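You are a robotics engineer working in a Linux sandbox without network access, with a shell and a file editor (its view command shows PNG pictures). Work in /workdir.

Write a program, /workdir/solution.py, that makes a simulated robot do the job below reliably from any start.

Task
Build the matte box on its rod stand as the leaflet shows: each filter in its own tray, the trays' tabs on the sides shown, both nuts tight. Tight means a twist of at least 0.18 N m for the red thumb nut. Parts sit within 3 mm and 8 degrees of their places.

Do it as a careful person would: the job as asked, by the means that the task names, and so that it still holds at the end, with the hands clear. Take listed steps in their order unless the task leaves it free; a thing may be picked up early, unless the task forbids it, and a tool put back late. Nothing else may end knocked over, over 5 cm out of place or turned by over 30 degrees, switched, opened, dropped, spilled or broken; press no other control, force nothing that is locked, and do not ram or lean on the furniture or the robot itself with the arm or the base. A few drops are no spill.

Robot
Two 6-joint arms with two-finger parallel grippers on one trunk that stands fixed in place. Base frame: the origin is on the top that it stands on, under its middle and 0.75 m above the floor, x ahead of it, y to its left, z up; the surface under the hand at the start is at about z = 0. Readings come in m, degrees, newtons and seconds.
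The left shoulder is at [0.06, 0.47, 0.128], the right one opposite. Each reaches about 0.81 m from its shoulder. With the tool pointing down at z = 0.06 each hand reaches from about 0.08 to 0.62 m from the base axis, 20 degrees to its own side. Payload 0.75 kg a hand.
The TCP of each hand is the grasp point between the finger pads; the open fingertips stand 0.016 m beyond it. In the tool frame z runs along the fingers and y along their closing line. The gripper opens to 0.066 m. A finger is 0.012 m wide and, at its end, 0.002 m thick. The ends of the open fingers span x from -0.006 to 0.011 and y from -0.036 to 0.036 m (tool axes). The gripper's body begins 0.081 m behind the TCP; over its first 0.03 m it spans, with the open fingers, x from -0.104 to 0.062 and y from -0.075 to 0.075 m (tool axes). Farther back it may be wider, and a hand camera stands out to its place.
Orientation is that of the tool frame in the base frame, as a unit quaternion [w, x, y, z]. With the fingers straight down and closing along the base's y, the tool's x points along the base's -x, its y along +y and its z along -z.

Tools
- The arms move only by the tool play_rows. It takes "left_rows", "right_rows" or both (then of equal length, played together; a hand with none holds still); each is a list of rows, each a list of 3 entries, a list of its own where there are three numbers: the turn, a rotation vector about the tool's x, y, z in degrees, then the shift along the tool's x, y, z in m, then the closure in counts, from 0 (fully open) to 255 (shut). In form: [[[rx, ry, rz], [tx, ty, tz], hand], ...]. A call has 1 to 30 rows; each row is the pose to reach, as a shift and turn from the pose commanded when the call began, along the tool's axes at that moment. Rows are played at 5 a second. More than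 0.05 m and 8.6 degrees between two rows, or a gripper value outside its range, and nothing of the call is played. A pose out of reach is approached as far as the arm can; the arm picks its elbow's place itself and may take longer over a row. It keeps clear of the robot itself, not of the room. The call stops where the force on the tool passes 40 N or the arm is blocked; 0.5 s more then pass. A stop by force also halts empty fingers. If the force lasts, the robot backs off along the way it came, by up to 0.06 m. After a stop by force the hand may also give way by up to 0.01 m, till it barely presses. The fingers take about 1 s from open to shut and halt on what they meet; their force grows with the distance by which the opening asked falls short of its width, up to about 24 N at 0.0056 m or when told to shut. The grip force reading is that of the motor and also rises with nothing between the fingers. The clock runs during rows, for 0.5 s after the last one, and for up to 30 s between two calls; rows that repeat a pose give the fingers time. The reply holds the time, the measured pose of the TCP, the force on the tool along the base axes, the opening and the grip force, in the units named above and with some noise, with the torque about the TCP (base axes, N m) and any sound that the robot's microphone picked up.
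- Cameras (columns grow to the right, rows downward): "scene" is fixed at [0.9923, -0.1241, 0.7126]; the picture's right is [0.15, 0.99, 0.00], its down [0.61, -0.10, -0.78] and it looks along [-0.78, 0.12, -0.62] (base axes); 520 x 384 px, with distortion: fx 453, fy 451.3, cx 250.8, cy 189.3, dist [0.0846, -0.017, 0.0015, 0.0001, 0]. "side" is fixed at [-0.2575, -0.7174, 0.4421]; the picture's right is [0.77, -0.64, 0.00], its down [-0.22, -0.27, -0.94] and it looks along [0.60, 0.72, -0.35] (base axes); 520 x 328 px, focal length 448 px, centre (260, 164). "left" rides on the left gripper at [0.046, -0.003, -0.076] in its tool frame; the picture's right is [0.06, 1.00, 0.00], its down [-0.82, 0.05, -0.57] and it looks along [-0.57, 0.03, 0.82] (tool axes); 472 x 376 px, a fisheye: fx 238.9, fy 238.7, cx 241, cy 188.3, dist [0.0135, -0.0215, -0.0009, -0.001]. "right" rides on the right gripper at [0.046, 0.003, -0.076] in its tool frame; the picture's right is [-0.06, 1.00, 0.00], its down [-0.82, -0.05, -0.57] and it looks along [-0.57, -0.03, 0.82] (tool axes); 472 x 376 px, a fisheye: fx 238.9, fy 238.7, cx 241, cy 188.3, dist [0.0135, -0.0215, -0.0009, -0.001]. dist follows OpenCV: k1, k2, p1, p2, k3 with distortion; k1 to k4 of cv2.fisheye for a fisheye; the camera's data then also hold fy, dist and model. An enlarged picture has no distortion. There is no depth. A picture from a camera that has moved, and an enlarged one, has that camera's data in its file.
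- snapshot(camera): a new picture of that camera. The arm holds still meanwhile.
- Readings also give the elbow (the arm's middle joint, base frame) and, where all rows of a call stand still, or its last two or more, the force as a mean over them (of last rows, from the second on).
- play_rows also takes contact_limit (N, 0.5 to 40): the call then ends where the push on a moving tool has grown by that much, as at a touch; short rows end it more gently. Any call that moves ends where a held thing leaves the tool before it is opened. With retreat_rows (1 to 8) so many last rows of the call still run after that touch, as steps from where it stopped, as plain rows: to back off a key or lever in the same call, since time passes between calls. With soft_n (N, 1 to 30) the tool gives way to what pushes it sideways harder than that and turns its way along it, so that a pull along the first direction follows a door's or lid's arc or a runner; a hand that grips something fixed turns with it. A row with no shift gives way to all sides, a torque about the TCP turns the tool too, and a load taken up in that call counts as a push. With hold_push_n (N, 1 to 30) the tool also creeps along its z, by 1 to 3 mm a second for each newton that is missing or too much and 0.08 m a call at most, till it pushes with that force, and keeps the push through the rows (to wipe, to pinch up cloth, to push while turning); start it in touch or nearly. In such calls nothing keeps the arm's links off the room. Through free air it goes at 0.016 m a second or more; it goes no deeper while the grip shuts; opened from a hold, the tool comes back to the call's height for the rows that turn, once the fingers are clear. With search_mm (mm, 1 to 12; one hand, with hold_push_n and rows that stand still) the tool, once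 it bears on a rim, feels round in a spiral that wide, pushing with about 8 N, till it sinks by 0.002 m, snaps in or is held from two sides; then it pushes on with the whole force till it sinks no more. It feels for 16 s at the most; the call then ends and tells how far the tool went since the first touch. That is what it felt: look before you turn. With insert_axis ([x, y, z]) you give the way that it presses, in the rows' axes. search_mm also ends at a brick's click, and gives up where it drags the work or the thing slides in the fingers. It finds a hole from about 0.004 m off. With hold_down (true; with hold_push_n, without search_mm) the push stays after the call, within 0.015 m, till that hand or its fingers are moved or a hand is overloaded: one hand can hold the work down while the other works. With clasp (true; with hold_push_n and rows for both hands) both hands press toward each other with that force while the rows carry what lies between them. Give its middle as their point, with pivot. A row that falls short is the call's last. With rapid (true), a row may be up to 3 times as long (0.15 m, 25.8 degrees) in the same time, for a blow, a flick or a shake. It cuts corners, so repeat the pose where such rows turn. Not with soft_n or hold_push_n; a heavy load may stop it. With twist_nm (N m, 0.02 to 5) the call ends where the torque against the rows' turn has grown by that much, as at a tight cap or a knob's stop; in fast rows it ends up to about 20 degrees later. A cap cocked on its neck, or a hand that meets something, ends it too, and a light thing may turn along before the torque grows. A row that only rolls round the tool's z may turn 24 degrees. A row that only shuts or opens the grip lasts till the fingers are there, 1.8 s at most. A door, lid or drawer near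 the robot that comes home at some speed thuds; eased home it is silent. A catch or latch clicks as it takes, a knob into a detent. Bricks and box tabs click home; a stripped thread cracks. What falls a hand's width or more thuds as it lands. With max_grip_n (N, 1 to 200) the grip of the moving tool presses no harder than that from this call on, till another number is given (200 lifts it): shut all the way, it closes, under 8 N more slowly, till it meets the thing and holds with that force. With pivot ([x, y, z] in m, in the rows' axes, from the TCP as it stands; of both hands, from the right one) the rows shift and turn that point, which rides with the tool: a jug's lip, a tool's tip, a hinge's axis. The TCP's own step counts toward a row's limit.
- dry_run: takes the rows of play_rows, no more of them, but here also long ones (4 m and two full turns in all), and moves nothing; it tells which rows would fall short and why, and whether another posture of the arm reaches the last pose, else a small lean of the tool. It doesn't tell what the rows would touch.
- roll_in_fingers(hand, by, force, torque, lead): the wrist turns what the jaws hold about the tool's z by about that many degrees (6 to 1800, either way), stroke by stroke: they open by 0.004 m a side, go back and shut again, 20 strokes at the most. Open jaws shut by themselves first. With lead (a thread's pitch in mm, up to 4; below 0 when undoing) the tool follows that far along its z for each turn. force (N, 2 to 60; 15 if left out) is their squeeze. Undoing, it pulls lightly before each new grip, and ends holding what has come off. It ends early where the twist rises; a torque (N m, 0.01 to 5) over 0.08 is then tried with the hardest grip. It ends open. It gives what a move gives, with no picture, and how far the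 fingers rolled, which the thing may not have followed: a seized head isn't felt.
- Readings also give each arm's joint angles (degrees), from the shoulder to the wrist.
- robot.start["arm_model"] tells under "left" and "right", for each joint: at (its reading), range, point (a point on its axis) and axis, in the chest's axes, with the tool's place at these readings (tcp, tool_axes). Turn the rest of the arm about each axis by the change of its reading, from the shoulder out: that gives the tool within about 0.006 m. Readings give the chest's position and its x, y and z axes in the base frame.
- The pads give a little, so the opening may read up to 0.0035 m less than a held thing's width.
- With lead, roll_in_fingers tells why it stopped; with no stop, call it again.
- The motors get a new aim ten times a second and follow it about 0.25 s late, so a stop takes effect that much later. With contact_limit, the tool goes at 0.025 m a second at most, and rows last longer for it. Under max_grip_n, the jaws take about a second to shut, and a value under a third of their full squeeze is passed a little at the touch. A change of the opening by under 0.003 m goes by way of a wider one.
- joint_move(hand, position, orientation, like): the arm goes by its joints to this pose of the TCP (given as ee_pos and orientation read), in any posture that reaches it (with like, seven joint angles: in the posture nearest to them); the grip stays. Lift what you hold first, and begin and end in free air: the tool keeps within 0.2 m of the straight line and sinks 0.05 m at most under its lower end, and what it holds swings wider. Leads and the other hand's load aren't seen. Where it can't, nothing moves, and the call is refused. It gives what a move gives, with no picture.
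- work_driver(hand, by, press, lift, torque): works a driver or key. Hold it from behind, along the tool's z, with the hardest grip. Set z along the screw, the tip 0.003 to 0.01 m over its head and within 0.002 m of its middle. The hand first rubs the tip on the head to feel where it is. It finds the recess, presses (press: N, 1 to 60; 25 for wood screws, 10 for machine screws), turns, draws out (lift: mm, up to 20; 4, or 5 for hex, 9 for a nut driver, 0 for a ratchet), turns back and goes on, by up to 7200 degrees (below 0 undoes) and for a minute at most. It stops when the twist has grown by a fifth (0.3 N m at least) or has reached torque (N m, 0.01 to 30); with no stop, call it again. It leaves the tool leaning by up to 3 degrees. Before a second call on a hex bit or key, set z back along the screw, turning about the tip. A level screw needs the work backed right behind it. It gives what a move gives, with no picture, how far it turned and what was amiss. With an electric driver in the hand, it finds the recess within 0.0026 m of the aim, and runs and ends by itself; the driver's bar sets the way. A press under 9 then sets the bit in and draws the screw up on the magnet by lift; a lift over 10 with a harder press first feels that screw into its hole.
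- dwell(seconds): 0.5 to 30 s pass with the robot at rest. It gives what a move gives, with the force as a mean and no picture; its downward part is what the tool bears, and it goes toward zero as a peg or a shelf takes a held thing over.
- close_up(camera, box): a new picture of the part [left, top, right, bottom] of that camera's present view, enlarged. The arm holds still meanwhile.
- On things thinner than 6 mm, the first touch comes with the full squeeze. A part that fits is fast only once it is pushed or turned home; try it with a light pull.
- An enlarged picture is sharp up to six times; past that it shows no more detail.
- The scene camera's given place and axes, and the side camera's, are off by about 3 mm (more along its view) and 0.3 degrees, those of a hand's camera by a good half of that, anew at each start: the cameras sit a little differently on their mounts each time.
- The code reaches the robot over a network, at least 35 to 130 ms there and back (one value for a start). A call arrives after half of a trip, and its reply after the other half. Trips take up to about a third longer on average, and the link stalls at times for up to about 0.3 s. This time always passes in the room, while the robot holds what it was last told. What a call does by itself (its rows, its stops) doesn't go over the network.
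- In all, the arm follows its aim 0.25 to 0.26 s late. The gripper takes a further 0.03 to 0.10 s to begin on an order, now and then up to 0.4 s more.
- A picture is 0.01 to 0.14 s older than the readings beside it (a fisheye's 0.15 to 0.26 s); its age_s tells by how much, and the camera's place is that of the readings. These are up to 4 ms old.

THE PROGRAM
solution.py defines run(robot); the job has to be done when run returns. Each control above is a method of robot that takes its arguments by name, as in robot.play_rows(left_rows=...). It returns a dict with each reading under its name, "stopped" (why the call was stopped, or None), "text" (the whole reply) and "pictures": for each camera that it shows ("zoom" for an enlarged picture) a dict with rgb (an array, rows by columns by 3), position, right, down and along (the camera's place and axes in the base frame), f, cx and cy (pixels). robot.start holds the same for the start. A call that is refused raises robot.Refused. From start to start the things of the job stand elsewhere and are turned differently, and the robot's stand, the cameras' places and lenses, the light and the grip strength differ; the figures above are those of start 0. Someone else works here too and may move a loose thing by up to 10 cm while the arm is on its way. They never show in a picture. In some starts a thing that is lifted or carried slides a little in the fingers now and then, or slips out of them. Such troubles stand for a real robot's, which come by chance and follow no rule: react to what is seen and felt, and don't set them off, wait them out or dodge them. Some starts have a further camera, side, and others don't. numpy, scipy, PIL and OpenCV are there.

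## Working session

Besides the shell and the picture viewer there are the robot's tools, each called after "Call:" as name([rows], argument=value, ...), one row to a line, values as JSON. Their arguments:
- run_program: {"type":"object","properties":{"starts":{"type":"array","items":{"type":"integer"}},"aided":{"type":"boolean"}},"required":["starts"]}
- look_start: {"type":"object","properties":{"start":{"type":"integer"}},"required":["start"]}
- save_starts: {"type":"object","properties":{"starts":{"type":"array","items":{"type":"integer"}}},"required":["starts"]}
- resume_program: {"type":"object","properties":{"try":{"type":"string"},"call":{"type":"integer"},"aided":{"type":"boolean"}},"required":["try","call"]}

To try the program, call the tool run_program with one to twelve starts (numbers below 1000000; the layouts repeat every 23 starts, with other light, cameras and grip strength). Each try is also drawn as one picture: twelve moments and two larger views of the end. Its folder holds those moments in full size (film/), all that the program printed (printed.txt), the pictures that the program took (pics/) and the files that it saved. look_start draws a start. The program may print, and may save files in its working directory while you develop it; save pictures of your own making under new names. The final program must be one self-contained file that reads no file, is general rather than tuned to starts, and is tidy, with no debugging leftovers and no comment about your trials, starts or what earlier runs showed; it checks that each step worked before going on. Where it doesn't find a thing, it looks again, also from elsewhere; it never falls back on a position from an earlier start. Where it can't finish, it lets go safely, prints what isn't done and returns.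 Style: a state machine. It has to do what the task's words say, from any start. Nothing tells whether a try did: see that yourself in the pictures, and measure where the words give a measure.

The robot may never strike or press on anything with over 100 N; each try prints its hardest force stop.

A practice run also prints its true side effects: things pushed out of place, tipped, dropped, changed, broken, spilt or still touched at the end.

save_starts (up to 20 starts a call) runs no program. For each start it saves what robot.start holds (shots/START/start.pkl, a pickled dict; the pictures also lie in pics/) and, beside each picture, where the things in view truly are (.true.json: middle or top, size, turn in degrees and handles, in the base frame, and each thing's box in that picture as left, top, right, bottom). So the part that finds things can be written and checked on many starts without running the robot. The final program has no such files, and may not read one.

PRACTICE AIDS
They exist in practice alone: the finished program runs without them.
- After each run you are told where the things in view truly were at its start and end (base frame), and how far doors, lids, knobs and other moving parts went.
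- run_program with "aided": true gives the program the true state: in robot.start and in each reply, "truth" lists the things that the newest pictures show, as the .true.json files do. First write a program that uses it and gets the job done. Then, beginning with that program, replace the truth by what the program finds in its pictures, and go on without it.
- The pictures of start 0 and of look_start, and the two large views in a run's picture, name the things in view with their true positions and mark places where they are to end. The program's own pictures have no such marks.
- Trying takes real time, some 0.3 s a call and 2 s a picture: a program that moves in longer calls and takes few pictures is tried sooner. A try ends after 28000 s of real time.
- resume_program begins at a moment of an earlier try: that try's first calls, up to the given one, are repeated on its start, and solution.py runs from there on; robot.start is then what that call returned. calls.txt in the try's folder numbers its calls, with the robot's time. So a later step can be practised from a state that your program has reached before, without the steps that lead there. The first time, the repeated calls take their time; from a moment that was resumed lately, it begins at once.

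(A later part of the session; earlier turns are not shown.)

```bash
cd /workdir && ls -la . src dev && wc -l src/*.py dev/*.py
```

```text
.:
total 56
drwxr-xr-x  9 agent agent 4096 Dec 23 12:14 .
drwxr-xr-x 22 root  root  4096 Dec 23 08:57 ..
drwxr-xr-x  3 agent agent 4096 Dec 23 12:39 dev
-rwxr-xr-x  1 agent agent  139 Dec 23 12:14 last.sh
-rw-r--r--  1 agent agent  719 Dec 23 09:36 mont.py
drwxr-xr-x  2 agent agent 4096 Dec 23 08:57 pics
drwxr-xr-x 41 agent agent 4096 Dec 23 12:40 runs
drwxr-xr-x 42 agent agent 4096 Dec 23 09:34 shots
-rw-r--r--  1 agent agent 1127 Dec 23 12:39 solution.py
drwxr-xr-x  2 agent agent 4096 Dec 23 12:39 src
drwxr-xr-x  3 agent agent 4096 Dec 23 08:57 start0
-rw-r--r--  1 agent agent  555 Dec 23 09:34 tab.py
drwxr-xr-x  2 agent agent 4096 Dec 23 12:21 view

dev:
total 96
drwxr-xr-x 3 agent agent 4096 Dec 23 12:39 .
drwxr-xr-x 9 agent agent 4096 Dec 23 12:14 ..
drwxr-xr-x 2 agent agent 4096 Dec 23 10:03 __pycache__
-rw-r--r-- 1 agent agent 1334 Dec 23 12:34 a_fric.py
-rw-r--r-- 1 agent agent 2839 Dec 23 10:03 base.py
-rw-r--r-- 1 agent agent 1297 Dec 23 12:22 c_board.py
-rw-r--r-- 1 agent agent 1482 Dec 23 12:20 c_flag.py
-rw-r--r-- 1 agent agent  514 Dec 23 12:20 c_flag2.py
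-rw-r--r-- 1 agent agent 1140 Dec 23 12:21 c_flag3.py
-rw-r--r-- 1 agent agent 2258 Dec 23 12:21 c_hous.py
-rw-r--r-- 1 agent agent 2784 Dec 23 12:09 cal2.py
-rw-r--r-- 1 agent agent 3401 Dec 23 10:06 calib.py
-rw-r--r-- 1 agent agent 4548 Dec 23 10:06 ds1.json
-rw-r--r-- 1 agent agent 1726 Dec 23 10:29 fing.py
-rw-r--r-- 1 agent agent  682 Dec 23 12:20 flagP.pkl
-rw-r--r-- 1 agent agent 2683 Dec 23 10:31 m1.py
-rw-r--r-- 1 agent agent 3718 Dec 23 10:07 models0.py
-rw-r--r-- 1 agent agent 6156 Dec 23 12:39 run.py
-rw-r--r-- 1 agent agent  513 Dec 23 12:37 sim.py
-rw-r--r-- 1 agent agent 1448 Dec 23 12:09 t_board.py
-rw-r--r-- 1 agent agent 1575 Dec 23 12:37 t_plan.py
-rw-r--r-- 1 agent agent 1804 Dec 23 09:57 v.py

src:
total 92
drwxr-xr-x 2 agent agent  4096 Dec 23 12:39 .
drwxr-xr-x 9 agent agent  4096 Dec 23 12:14 ..
-rw-r--r-- 1 agent agent  1736 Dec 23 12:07 a_geom.py
-rw-r--r-- 1 agent agent  7459 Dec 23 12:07 b_solid.py
-rw-r--r-- 1 agent agent  4055 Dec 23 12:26 c_models.py
-rw-r--r-- 1 agent agent 16396 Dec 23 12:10 d_vision.py
-rw-r--r-- 1 agent agent  3440 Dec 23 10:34 e_kin.py
-rw-r--r-- 1 agent agent 10353 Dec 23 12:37 f_arm.py
-rw-r--r-- 1 agent agent 14764 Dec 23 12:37 g_world.py
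-rw-r--r-- 1 agent agent  3760 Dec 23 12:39 h_plan.py
-rw-r--r-- 1 agent agent  9036 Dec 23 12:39 i_skills.py
    83 src/a_geom.py
   154 src/b_solid.py
    60 src/c_models.py
   327 src/d_vision.py
    76 src/e_kin.py
   228 src/f_arm.py
   283 src/g_world.py
    84 src/h_plan.py
   203 src/i_skills.py
    23 dev/a_fric.py
    54 dev/base.py
    17 dev/c_board.py
    19 dev/c_flag.py
     7 dev/c_flag2.py
    19 dev/c_flag3.py
    29 dev/c_hous.py
    48 dev/cal2.py
    64 dev/calib.py
    27 dev/fing.py
    37 dev/m1.py
    58 dev/models0.py
   105 dev/run.py
     9 dev/sim.py
    27 dev/t_board.py
    23 dev/t_plan.py
    30 dev/v.py
  2094 total
```

```bash
cd /workdir && cat src/a_geom.py src/b_solid.py src/c_models.py
```

```text
from functools import cached_property
from itertools import product

import cv2
import numpy as np
from scipy.sparse.csgraph import dijkstra
from scipy.spatial.transform import Rotation

MM = 1e-3
DEG = np.pi / 180
UP = np.array([0.0, 0.0, 1.0])


# ---------------------------------------------------------------- poses (4 x 4 matrices)

def unit(v):
    v = np.asarray(v, float)
    return v / (np.linalg.norm(v, axis=-1, keepdims=True) + 1e-12)


def pose(rotation=None, position=(0, 0, 0)):
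    T = np.eye(4)
    if rotation is not None:
        T[:3, :3] = rotation
    T[:3, 3] = position
    return T


def shift(x=0.0, y=0.0, z=0.0):
    return pose(None, (x, y, z))


def rotvec_matrix(v):
    return cv2.Rodrigues(np.asarray(v, float))[0]


def matrix_rotvec(R):
    return Rotation.from_matrix(R).as_rotvec()


def turn(axis, degrees):
    axis = np.eye(3)["xyz".index(axis)] if isinstance(axis, str) else unit(axis)
    return pose(rotvec_matrix(axis * degrees * DEG))


def inv(T):
    return pose(T[:3, :3].T, -T[:3, :3].T @ T[:3, 3])


def apply(T, points):
    return np.asarray(points, float) @ T[:3, :3].T + T[:3, 3]


def from_twist(v):
    return pose(rotvec_matrix(v[3:]), v[:3])


def to_twist(T):
    return np.r_[T[:3, 3], matrix_rotvec(T[:3, :3])]


def blend(A, B, s):
    return A @ from_twist(s * to_twist(inv(A) @ B))


def gap(A, B):
    """Distance (m) and angle (degrees) between two poses."""
    v = to_twist(inv(A) @ B)
    return np.linalg.norm(v[:3]), np.linalg.norm(v[3:]) / DEG


def heading(T):
    return np.arctan2(T[1, 0] - T[0, 1], T[0, 0] + T[1, 1]) / DEG


def lean(T):
    return np.arccos(np.clip(T[2, 2], -1, 1)) / DEG


def wrap(degrees):
    return (degrees + 180.0) % 360.0 - 180.0


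# ---------------------------------------------------------------- solids

FLAT, CONVEX, ROUND = range(3)


class Piece:
    """A convex solid lofted between two polygons given in mm."""

    def __init__(self, low, high, bevel=0.0, smooth=False, bore=None, drawn=True):
        n = len(low)
        self.points = np.vstack([low, high]).astype(float) * MM
        self.bevel, self.bore, self.drawn = bevel * MM, bore, drawn
        faces = [list(range(n)), list(range(n, 2 * n))]
        faces += [[i, (i + 1) % n, n + (i + 1) % n, n + i] for i in range(n)]
        normals, offsets = [], []
        for face in faces:
            corners = self.points[face]
            middle = corners.mean(0)
            normal = unit(np.cross(corners - middle, np.roll(corners, -1, 0) - middle).sum(0) * 1e6)
            normal *= np.sign(normal @ (middle - self.points.mean(0)))
            normals.append(normal)
            offsets.append(normal @ middle)
        self.normals, self.offsets = np.array(normals), np.array(offsets)
        self.edges = []
        for i in range(n):
            j = (i + 1) % n
            self.edges += [(i, j, 0, 2 + i, False), (n + i, n + j, 1, 2 + i, False),
                           (j, n + j, 2 + i, 2 + j, smooth)]


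def prism(outline, axis, low, high, **options):
    """A polygon drawn out along an axis; its coordinates are the two other axes in order."""
    return Piece(*(np.insert(np.array(outline, float), "xyz".index(axis), level, axis=1)
                   for level in (low, high)), **options)


def box(x0, x1, y0, y1, z0, z1, **options):
    return prism([(x0, y0), (x1, y0), (x1, y1), (x0, y1)], "z", z0, z1, **options)


def circle(a, b, radius, n=24):
    angle = np.arange(n) * 2 * np.pi / n
    radius = radius * 2 / (1 + np.cos(np.pi / n))
    return np.c_[a + radius * np.cos(angle), b + radius * np.sin(angle)]


def rod(a, b, radius, axis, low, high, n=24, **options):
    return prism(circle(a, b, radius, n), axis, low, high, smooth=True, **options)


def ring(a, b, radius, axis, level, n=24):
    """The line segments of a circle that is drawn on a face."""
    points = np.insert(circle(a, b, radius, n), "xyz".index(axis), level, axis=1)
    return list(zip(points, np.roll(points, -1, 0)))


def frame(corners):
    """The line segments of a polygon that is drawn on a face."""
    return list(zip(corners, corners[1:] + corners[:1]))


class Shape:
    """A rigid thing: convex pieces, the edges of their union, and lines drawn on their faces."""

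    def __init__(self, pieces, lines=()):
        self.pieces, self.lines = pieces, list(lines)
        self.points = np.vstack([p.points for p in pieces])
        self.low, self.high = self.points.min(0), self.points.max(0)
        self.middle = (self.low + self.high) / 2
        self.radius = np.linalg.norm(self.points - self.middle, axis=1).max()
        self.normals = np.vstack([p.normals for p in pieces]).astype(np.float32)
        self.offsets = np.concatenate([p.offsets for p in pieces]).astype(np.float32)
        self.first = np.cumsum([0] + [len(p.offsets) for p in pieces[:-1]])

    @cached_property
    def samples(self):
        """Points along the edges of the pieces."""
        runs = [np.linspace(p.points[i], p.points[j], 2 + int(np.linalg.norm(p.points[i] - p.points[j]) / (9 * MM)))
                for p in self.pieces for i, j, *_ in p.edges]
        points = np.vstack([self.points] + runs)
        return points[np.unique(np.round(points / (2 * MM)), axis=0, return_index=True)[1]]

    def distance(self, points):
        """A lower bound of the points' distance from the solid; below zero inside."""
        height = np.asarray(points, np.float32) @ self.normals.T - self.offsets
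        return np.maximum.reduceat(height, self.first, axis=1).min(1)

    def blocks(self, points, eye):
        """Which of the points the solid hides from the eye."""
        hidden = np.zeros(len(points), bool)
        ray = eye - points
        along = np.clip(((self.middle - points) * ray).sum(1) / (ray * ray).sum(1), 0, 1)
        near = np.linalg.norm(points + along[:, None] * ray - self.middle, axis=1) < self.radius
        if not near.any():
            return hidden
        points, ray = points[near], ray[near]
        height = points.astype(np.float32) @ self.normals.T - self.offsets
        slope = ray.astype(np.float32) @ self.normals.T
        slope[np.abs(slope) < 1e-9] = 1e-9
        t = -height / slope
        enter = np.maximum.reduceat(np.where(slope < 0, t, 0), self.first, axis=1)
        leave = np.minimum.reduceat(np.where(slope > 0, t, 1), self.first, axis=1)
        hit = leave > enter
        for k, piece in enumerate(self.pieces):
            if piece.bore is not None:
                y, z, radius = np.array(piece.bore) * MM
                ends = [points + s[:, k, None] * ray for s in (enter, leave)]
                hit[:, k] &= np.maximum(*(np.hypot(e[:, 1] - y, e[:, 2] - z) for e in ends)) > radius + 0.3 * MM
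        hidden[near] = hit.any(1)
        return hidden

    @cached_property
    def edges(self):
        """Arrays over the edges: ends a and b, face normals n1 and n2, the free side, the bevel and the kind."""
        rows = [row for k, piece in enumerate(self.pieces) if piece.drawn for row in self._edges_of(k, piece)]
        for k, (a, b) in enumerate(self.lines):
            a, b = np.array(a) * MM, np.array(b) * MM
            ways = np.vstack([np.eye(3), -np.eye(3)])
            free = ways[np.argmax(self.distance((a + b) / 2 + 0.3 * MM * ways))]
            rows.append((a, b, free, free, free, 0.0, FLAT, (-1, k, 0, 0.0, 1.0)))
        names = ("a", "b", "n1", "n2", "free", "bevel", "kind", "source")
        return {name: np.array(column) for name, column in zip(names, zip(*rows))}

    def _edges_of(self, index, piece):
        for i, j, f1, f2, smooth in piece.edges:
            a, b, n1, n2 = piece.points[i], piece.points[j], piece.normals[f1], piece.normals[f2]
            count = int(np.clip(np.linalg.norm(b - a) / MM, 1, 120))
            probes = a + ((np.arange(count) + 0.5) / count)[:, None] * (b - a)
            duals = np.linalg.pinv(np.array([n1, n2])).T
            sides = np.array([duals[0] - duals[1], duals[1] - duals[0], duals[0] + duals[1]])
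            filled = np.array([self.distance(probes + 0.05 * MM * side) < 0 for side in sides])
            code = np.where(~filled.any(0), 3, np.where(filled.sum(0) == 2, np.argmin(filled, 0), -1))
            cuts = np.r_[0, np.flatnonzero(np.diff(code)) + 1, count]
            for start, end in zip(cuts[:-1], cuts[1:]):
                if code[start] < 0 or (smooth and code[start] != 3):
                    continue
                convex = code[start] == 3
                s0, s1 = start / count, end / count
                yield (a + s0 * (b - a), a + s1 * (b - a), n1, n2, unit(sides[min(code[start], 2)]),
                       piece.bevel if convex and not smooth else 0.0,
                       ROUND if smooth else CONVEX if convex else FLAT, (index, i, j, s0, s1))


def clearance(a, b, a_in_b, enough):
    """About how far two shapes are apart, up to enough."""
    for one, other, T in ((a, b, a_in_b), (b, a, inv(a_in_b))):
        points = apply(T, one.samples)
        near = ((points > other.low - enough) & (points < other.high + enough)).all(1)
        if near.any():
            enough = min(enough, float(other.distance(points[near]).min()))
    return enough



# ---------------------------------------------------------------- the kit and the robot, in mm
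# A part's frame has its origin under its middle, z up, and x toward the front of the finished matte box.
# The board's frame has its origin in the middle of its top, and x toward the leaflet.

SIDES = (-1, 1)


def rack(length, width, height, wall):
    return Shape([box(s * (width / 2 - wall), s * width / 2, -length / 2, length / 2, 0, height, bevel=0.5) for s in SIDES]
                 + [box(wall - width / 2, width / 2 - wall, s * (length / 2 - wall), s * length / 2, 0, height, bevel=0.5)
                    for s in SIDES])


def finger(s):
    def section(z, x0, x1, inner, outer):
        return [(x0, s * inner, z), (x1, s * inner, z), (x1, s * outer, z), (x0, s * outer, z)]

    tip, waist, root = section(16, -0.7, 9.2, -0.76, 0.3), section(-30, -16.2, 18.3, 3.25, 20.4), section(-60, -31, 22, 5, 27)
    return Shape([Piece(tip, waist), Piece(waist, root, drawn=False), rod(19, -50, 13, "y", s * 5, s * 27, 8, drawn=False),
                  box(-27, 22, s * 5, s * 27, -81, -60, drawn=False)])


BOARD = Shape([box(-260, 260, -340, 340, -11, -1, bevel=2), box(-255, 255, -335, 335, -1, 0)])
LEAFLET = Shape([prism([(64.3, 0), (66.5, 0), (199, 264), (197, 265)], "y", -210, 210),
                 prism([(68, 0), (257, 0), (190, 245)], "y", -140, 140, drawn=False)])
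TRAY_RACK, FILTER_RACK, FLAG_HOLDER = rack(124, 21.4, 20, 5), rack(112, 15.4, 20, 5), rack(49.6, 21.4, 16, 8)
FLAG_REST = Shape([box(-5, 5, -30, 30, 0, 39, bevel=0.8)])
STAND = Shape([box(-105, 105, -50, 50, 0, 12, bevel=2), box(-74, 32, -48, 48, 19, 42, bevel=2),
               box(-105, -86, -44.8, 44.8, 12, 41, bevel=2)]
              + [rod(-50.3, s * 28, 3, "z", 42, 61, 12) for s in SIDES]
              + [rod(s * 30, 30, 7.5, "x", -86, 55.3, 16) for s in SIDES])
HOUSING = Shape([box(-49, 8.6, -46, 46, 0, 6, bevel=0.2), box(8.6, 13.3, -62, 62, 0, 106, bore=(0, 59, 40), bevel=0.1),
                 box(13.3, 49, -62, 62, 0, 6, bevel=0.5)]
                + [box(13.3, 49, s * 57, s * 62, 6, 106, bevel=0.7) for s in SIDES]
                + [box(x, x + 2.5, s * 50, s * 57, 6, 106, bevel=0.7) for s in SIDES for x in (24.7, 38.6, 46.5)],
                ring(0, 59, 40, "x", 8.6, 48) + ring(0, 59, 40, "x", 13.3, 48)
                + ring(-32, -28, 3.7, "z", 6, 12) + ring(-32, 28, 3.7, "z", 6, 12))
TRAY = Shape([box(-5, 5, -56, 56, 0, 5.4, bevel=1), box(-5, 5, 51, 78, 102, 130, bevel=1.3)]
             + [box(-5, 5, s * 51, s * 56, 5.4, 106, bevel=1) for s in SIDES]
             + [box(u * 2.7, u * 5, s * 46.3, s * 51, 5.4, 106, bevel=0.5) for s in SIDES for u in SIDES])
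FILTER = Shape([box(-2, 2, -50, 50, 0, 100, bevel=0.4)])
HOOD = Shape([box(-32, -28.3, -56, 56, 0, 100, bevel=0.4),
              Piece([(-28.3, -46, 0), (-28.3, 46, 0), (-28.3, 46, 97.3), (-28.3, -46, 97.3)],
                    [(32, -78, 0), (32, 78, 0), (32, 78, 108), (32, -78, 108)]),
              box(-7.7, 11.4, -22, 22, 97, 122, bevel=1)],
             frame([(-0.45, -16.5, 122), (4.2, -16.5, 122), (4.2, 16.5, 122), (-0.45, 16.5, 122)])
             + frame([(-32, -43.5, 8), (-32, 43.5, 8), (-32, 43.5, 92), (-32, -43.5, 92)]))
FLAG_PLATE = [(-29, -22.5), (-3, -75), (45, -75), (45, 75), (-3, 75), (-29, 22.5)]
FLAG = Shape([box(-45, -29, -20, 20, 17, 40, bevel=1.3), box(-39, -35, -16, 16, 0, 17, bevel=0.5),
              Piece(*([(x, y, z + (x + 29) * 0.32) for x, y in FLAG_PLATE] for z in (22, 24.3)))])
NUT = Shape([rod(0, 0, 13.1, "z", 4, 14, bevel=0.6), rod(0, 0, 10.5, "z", 0, 4)], ring(0, 0, 3.3, "z", 14, 12))

FINGERS = {s: finger(s) for s in SIDES}
HAND = Shape([box(-32, 22, -77, 77, -108, -81), box(22, 63, -16, 16, -104, -79), box(-38, 20, -32, 32, -200, -105),
              box(-108, -38, -28, 28, -148, -103)])
FOREARM = Shape([box(-30, 30, -38, 38, -20, 325)])
UPPER_ARM = Shape([box(-55, 45, -45, 45, -30, 335)])
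ARM_BASE = Shape([rod(0, 0, 105, "z", -128, -50, 12), rod(0, 0, 65, "z", -50, 35, 12)])
POLE = Shape([rod(0, 0, 55, "z", 0, 600, 12)])
```

```bash
cd /workdir && cat src/d_vision.py
```

```text
# ---------------------------------------------------------------- seeing: solids fitted to pictures

class Link:
    """One rigid step of a chain of frames. With a spread (mm, degrees) a fit may correct it."""

    def __init__(self, T, spread=None):
        self.T = np.array(T)
        self.trust(spread)

    def trust(self, spread):
        """Takes the present value as the expected one, within this spread along its own axes."""
        self.expected = self.T.copy()
        self.weight = None
        if spread is not None:
            self.weight = np.diag(np.r_[np.broadcast_to(spread[0], 3) * MM, np.broadcast_to(spread[1], 3) * DEG] ** -2.0)
        return self


def chain_pose(chain):
    T = np.eye(4)
    for link in chain:
        T = T @ link.T
    return T


class Body:
    """A shape at the end of a chain of links. One that is not fitted only hides the others."""

    def __init__(self, shape, chain, fitted=True):
        self.shape, self.chain, self.fitted = shape, list(chain), fitted

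    @property
    def T(self):
        return chain_pose(self.chain)


def camera_pose(data):
    u, _, vt = np.linalg.svd(np.c_[data["right"], data["down"], data["along"]])
    return pose(u @ vt, data["position"])


class Picture:
    """An image, its lens, the chain of links that ends at the camera, and the bodies that may show in it."""

    def __init__(self, data, chain, bodies=()):
        self.data, self.rgb = data, np.asarray(data["rgb"])
        self.image = cv2.GaussianBlur(self.rgb.astype(np.float32), (0, 0), 0.8)
        self.size = np.array(self.rgb.shape[1::-1])
        self.focal = np.array([data["f"], data.get("fy") or data["f"]], float)
        self.centre = np.array([data["cx"], data["cy"]], float) - 0.5
        self.model, self.dist = data.get("model"), data.get("dist")
        self.chain, self.bodies = list(chain), list(bodies)
        self._maps = {}

    @property
    def T(self):
        return chain_pose(self.chain)

    def lens(self, p):
        """Pixels of points given in the camera's frame."""
        if self.model == "fisheye":
            r = np.hypot(p[..., 0], p[..., 1]) + 1e-12
            angle = np.minimum(np.arctan2(r, p[..., 2]), 1.5)
            a2, k = angle * angle, self.dist
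            xy = p[..., :2] * (angle * (1 + a2 * (k[0] + a2 * (k[1] + a2 * (k[2] + a2 * k[3])))) / r)[..., None]
        else:
            xy = p[..., :2] / np.maximum(p[..., 2:], 1e-3)
            if self.dist is not None:
                k1, k2, p1, p2, k3 = self.dist
                x, y = xy[..., 0], xy[..., 1]
                r2 = np.minimum(x * x + y * y, 1.5)
                gain = 1 + r2 * (k1 + r2 * (k2 + r2 * k3))
                xy = np.stack([x * gain + 2 * p1 * x * y + p2 * (r2 + 2 * x * x),
                               y * gain + p1 * (r2 + 2 * y * y) + 2 * p2 * x * y], -1)
        return xy * self.focal + self.centre

    def pixels(self, points):
        return self.lens(apply(inv(self.T), points))

    def rays(self, pixels):
        """Directions in the base frame through these pixels."""
        xy = ((np.asarray(pixels, float).reshape(-1, 1, 2)) - self.centre) / self.focal
        if self.model == "fisheye":
            xy = cv2.fisheye.undistortPoints(xy, np.eye(3), np.asarray(self.dist, float))
        elif self.dist is not None:
            xy = cv2.undistortPoints(xy, np.eye(3), np.asarray(self.dist, float))
        return unit(np.c_[xy.reshape(-1, 2), np.ones(len(xy))]) @ self.T[:3, :3].T

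    def inside(self, uv, margin=2):
        ok = ((uv >= margin) & (uv <= self.size - 1 - margin)).all(-1)
        if self.model == "fisheye":
            ok &= np.linalg.norm((uv - self.centre) / self.focal, axis=-1) < 0.97
        return ok

    def hidden(self, points, skip=None):
        """Which of these points (base frame) lie behind one of the bodies."""
        hidden, eye = np.zeros(len(points), bool), self.T[:3, 3]
        for body in self.bodies:
            if body is not skip and not hidden.all():
                back = inv(body.T)
                hidden[~hidden] = body.shape.blocks(apply(back, points[~hidden]), apply(back, eye))
        return hidden

    def orientation_maps(self, tolerance):
        """For eight directions, how clear an edge across that direction lies within the tolerance (px)."""
        if tolerance not in self._maps:
            soft = cv2.GaussianBlur(self.image, (0, 0), 0.7)
            gx, gy = (cv2.Sobel(soft, cv2.CV_32F, dx, 1 - dx, scale=1 / 8) for dx in (1, 0))
            xx, yy, xy = (gx * gx).mean(2), (gy * gy).mean(2), (gx * gy).mean(2)
            strength = np.sqrt(np.hypot(xx - yy, 2 * xy))
            strength = strength ** 2 / (strength ** 2 + 3.0 ** 2)
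            angle = 0.5 * np.arctan2(2 * xy, xx - yy)
            disc = cv2.getStructuringElement(cv2.MORPH_ELLIPSE, (2 * (tolerance // 2) + 1,) * 2)
            maps = []
            for k in range(8):
                response = cv2.dilate(strength * np.cos(angle - k * np.pi / 8) ** 16, disc)
                maps.append(cv2.GaussianBlur(response, (0, 0), tolerance / 2.5))
            maps = np.array(maps)
            self._maps[tolerance] = maps - 0.7 * maps.mean(0)
        return self._maps[tolerance]


class Marks:
    """Points on the edges of one body that a picture should show."""

    def __init__(self, picture, body, spacing, margin=2):
        self.picture, self.body = picture, body
        e = body.shape.edges
        to_camera = inv(picture.T) @ body.T
        eye = inv(to_camera)[:3, 3]
        view = unit(eye - (e["a"] + e["b"]) / 2)
        face1, face2 = (e["n1"] * view).sum(1), (e["n2"] * view).sum(1)
        outline = (face1 * face2 < 0) & (e["kind"] != FLAT)
        shown = np.where(e["kind"] == ROUND, outline, (e["kind"] == FLAT) | (np.maximum(face1, face2) > 0))
        depth = np.maximum(np.linalg.norm(eye - (e["a"] + e["b"]) / 2, axis=1), 0.05)
        length = np.linalg.norm(np.cross(e["b"] - e["a"], view), axis=1) / depth * picture.focal[0]
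        total = np.floor(np.cumsum(np.where(shown, np.minimum(length / spacing, 200), 0)) + 0.5).astype(int)
        counts = np.diff(np.r_[0, total])
        index = np.repeat(np.arange(len(counts)), counts)
        part = (np.arange(len(index)) - np.repeat(total - counts, counts) + 0.5) / counts[index]
        points = e["a"][index] + part[:, None] * (e["b"] - e["a"])[index]
        seen = apply(to_camera, points)
        keep = picture.inside(picture.lens(seen), margin) & (seen[:, 2] > 0.02)
        probes = apply(body.T, points[keep] + 0.15 * MM * e["free"][index[keep]])
        keep[keep] = ~picture.hidden(probes)
        index, points = index[keep], points[keep]
        self.index, self.part, self.outline = index, part[keep], outline[index]
        self.tangents = unit(e["b"] - e["a"])[index]
        self.outward = unit(np.cross(self.tangents, eye - points))
        self.outward *= np.where((self.outward * e["free"][index]).sum(1) < 0, -1, 1)[:, None]
        rounded = np.where(self.outline[:, None], self.outward, e["free"][index])
        self.points = points + e["bevel"][index, None] * (rounded - (e["n1"] + e["n2"])[index])

    def __len__(self):
        return len(self.points)

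    def project(self, T=None):
        """Pixels of the marks and the edges' normals there, pointing out of the body."""
        T = inv(self.picture.T) @ (self.body.T if T is None else T)
        uv = self.picture.lens(apply(T, self.points))
        along = unit(self.picture.lens(apply(T, self.points + 0.2 * MM * self.tangents)) - uv)
        out = self.picture.lens(apply(T, self.points + 0.2 * MM * self.outward)) - uv
        normal = along[:, ::-1] * (1, -1)
        return uv, normal * np.where((normal * out).sum(1) < 0, -1, 1)[:, None]

    def scan(self, reach):
        """Reads the picture across each mark and keeps the clearness and the place of the steps found."""
        self.origin, self.normal = self.project()
        steps = np.arange(-reach - 2, reach + 3, dtype=np.float32)
        line = self.origin[:, None] + steps[None, :, None] * self.normal[:, None]
        along = self.normal[:, None, ::-1] * (1, -1)
        profile = sum(cv2.remap(self.picture.image, (line + s * along).astype(np.float32), None, cv2.INTER_LINEAR,
                                borderMode=cv2.BORDER_REPLICATE) for s in (-3, -1, 1, 3)) / 4
        slope = np.sqrt((((profile[:, 2:] - profile[:, :-2]) / 2) ** 2).mean(2))
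        left, mid, right = slope[:, :-2], slope[:, 1:-1], slope[:, 2:]
        peak = (mid >= left) & (mid > right) & (mid > 1.0) & self.picture.inside(line[:, 2:-2], 1)
        self.places = steps[2:-2] + np.where(peak, 0.5 * (left - right) / np.minimum(left - 2 * mid + right, -1e-6), 0)
        self.clearness = np.where(peak, mid ** 2 / (mid ** 2 + 3.5 ** 2) * (1 + mid / 40), 0)

    def match(self, width):
        """For each mark, how far (px) the likely step lies from its present place, and how sure that is."""
        uv = self.picture.pixels(apply(self.body.T, self.points))
        offsets = self.places - ((uv - self.origin) * self.normal).sum(1)[:, None]
        odds = self.clearness * np.exp(-0.5 * (offsets / width) ** 2)
        best = odds.argmax(1)[:, None]
        top = np.take_along_axis(odds, best, 1)[:, 0]
        return np.take_along_axis(offsets, best, 1)[:, 0], top / (odds.sum(1) + 0.15)

    def jacobian(self, columns, size):
        """How each mark moves along its normal (px) with the twists of the links."""
        camera = self.picture.T
        points = apply(self.body.T, self.points)
        seen = apply(inv(camera), points)
        uv = self.picture.lens(seen)
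        slope = np.stack([((self.picture.lens(seen + 1e-6 * axis) - uv) * self.normal).sum(1) for axis in np.eye(3)], 1)
        slope = slope @ camera[:3, :3].T / 1e-6
        J = np.zeros((len(points), size))
        for chain, sign in ((self.body.chain, 1), (self.picture.chain, -1)):
            T = np.eye(4)
            for link in chain:
                T = T @ link.T
                if link in columns:
                    k = columns[link]
                    J[:, k:k + 3] += sign * slope @ T[:3, :3]
                    J[:, k + 3:k + 6] += sign * np.cross(points - T[:3, 3], slope) @ T[:3, :3]
        return J


def marks_of(pictures, spacing, margin=2):
    found = [Marks(p, body, spacing, margin) for p in pictures for body in p.bodies if body.fitted]
    return [m for m in found if len(m)]


class Fit:
    """Corrects the free links so that the bodies' edges lie on the steps in the pictures."""

    def __init__(self, pictures, widths=(6, 3, 1.5, 1), spacing=8):
        links = [link for p in pictures for chain in [p.chain] + [b.chain for b in p.bodies if b.fitted]
                 for link in chain if link.weight is not None]
        self.columns = {link: 6 * k for k, link in enumerate(dict.fromkeys(links))}
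        for width in widths:
            self.marks = marks_of(pictures, spacing)
            for m in self.marks:
                m.scan(int(3 * width) + 1)
            for narrowing in (1.0, 0.85, 0.7):
                self.step(max(width * narrowing, 0.9))

    def step(self, width):
        size = 6 * len(self.columns)
        H, g = np.zeros((size, size)), np.zeros(size)
        for link, k in self.columns.items():
            H[k:k + 6, k:k + 6] = link.weight
            g[k:k + 6] = link.weight @ to_twist(inv(link.T) @ link.expected)
        for m in self.marks:
            offset, sure = m.match(width)
            J = m.jacobian(self.columns, size)
            w = sure * np.where(m.outline, 1.0, 0.4) / (1.0 + 0.5 * width) ** 2
            H += J.T @ (w[:, None] * J)
            g += J.T @ (w * offset)
        self.covariance = np.linalg.inv(H)
        delta = self.covariance @ g
        for link, k in self.columns.items():
            link.T = link.T @ from_twist(delta[k:k + 6])

    def support(self, shape=None, picture=None, width=1.2):
        """The share of a shape's outline that lies on a step, and the number of marks that this rests on."""
        hits = [(np.abs(offset) < width)[m.outline] & (sure > 0.25)[m.outline] for m in self.marks
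                if shape in (None, m.body.shape) and picture in (None, m.picture) for offset, sure in [m.match(width)]]
        hits = np.concatenate(hits) if hits else np.zeros(0)
        return hits.sum() / max(len(hits), 1), len(hits)

    def spread(self, link):
        """The standard deviations of a link's twist (mm, degrees)."""
        k = self.columns[link]
        return np.sqrt(np.diag(self.covariance)[k:k + 6]) / np.r_[[MM] * 3, [DEG] * 3]


def direction_bins(normal):
    return np.round(np.arctan2(normal[..., 1], normal[..., 0]) / (np.pi / 8)).astype(int) % 8


def aim_camera(picture, link, degrees, rolls=(0,), tolerance=4):
    """Turns a link about its camera so that the bodies beyond that link fall on the picture's edges."""
    reach = int(picture.focal[0] * degrees * DEG) + 1
    marks = [m for m in marks_of([picture], 9, -reach // 2) if link not in m.body.chain]
    if not marks:
        return 0.0
    points = np.vstack([apply(inv(picture.T) @ m.body.T, m.points) for m in marks])
    bins = direction_bins(np.vstack([m.project()[1] for m in marks]))
    weights = np.concatenate([np.where(m.outline, 1.0, 0.4) for m in marks])
    maps = picture.orientation_maps(tolerance)
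    view = unit(unit(points).mean(0))
    across = unit(np.cross(view, (1, 0, 0)))
    axes = np.array([across, np.cross(view, across), view])
    step = 0.75 * tolerance / picture.focal[0] * (view[2] if picture.model is None else 1.0)
    grid = np.arange(-int(degrees * DEG / step), int(degrees * DEG / step) + 1) * step
    best = (-np.inf, None)
    for roll in rolls:
        turns = np.stack(np.meshgrid(grid, grid, [roll * DEG]), -1).reshape(-1, 3)
        rolled = points @ rotvec_matrix(view * roll * DEG).T
        uv = picture.lens(rolled)
        flow = np.array([(picture.lens(rolled + 1e-4 * np.cross(a, rolled)) - uv) / 1e-4 for a in axes[:2]])
        moved = (uv + np.tensordot(turns[:, :2], flow, 1) + 0.5).astype(np.int32)
        u, v = moved[..., 0], moved[..., 1]
        ok = (u >= 0) & (v >= 0) & (u < picture.size[0]) & (v < picture.size[1])
        scores = (maps[bins, v * ok, u * ok] * ok) @ weights / weights.sum()
        if scores.max() > best[0]:
            best = (scores.max(), turns[scores.argmax()])
    swing = rotvec_matrix(best[1][:2] @ axes[:2]) @ rotvec_matrix(view * best[1][2])
    after = chain_pose(picture.chain[picture.chain.index(link) + 1:])
    link.T = link.T @ after @ pose(swing.T) @ inv(after)
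    return best[0]



def search(pictures, link, centres, headings, tile, step, tolerance, lift=None):
    """Tries the bodies beyond a link in square tiles round these centres; gives (score, pose), the best first."""
    ticks = np.arange(-int(tile / 2 / step), int(tile / 2 / step) + 1) * step
    grid = np.array(list(product(ticks, ticks)))
    found = []
    for centre, degrees in product(centres, headings):
        link.T = shift(*centre) @ turn("z", degrees) @ (np.eye(4) if lift is None else lift)
        total, count = np.zeros(len(grid)), 10.0
        for picture in pictures:
            maps = picture.orientation_maps(tolerance)
            for body in picture.bodies:
                m = Marks(picture, body, 1.5 * tolerance) if body.fitted and link in body.chain else ()
                if len(m):
                    uv, normal = m.project()
                    flow = np.array([picture.pixels(apply(body.T, m.points) + MM * way) - uv for way in np.eye(3)[:2]]) / MM
                    moved = np.clip(uv + np.tensordot(grid, flow, 1) + 0.5, 0, picture.size - 1).astype(np.int32)
                    weights = np.where(m.outline, 1.0, 0.4)
                    total += (maps[direction_bins(normal), moved[..., 1], moved[..., 0]] - 0.08) @ weights
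                    count += weights.sum()
        found.append((total.max() / np.sqrt(count), shift(*grid[total.argmax()]) @ link.T))
    return sorted(found, key=lambda item: -item[0])


def distinct(found, distance, degrees, most):
    """The best poses that differ from one another."""
    poses = []
    for _, T in found:
        if all(apart > distance or angle > degrees for apart, angle in (gap(T, other) for other in poses)):
            poses.append(T)
        if len(poses) == most:
            break
    return poses
```

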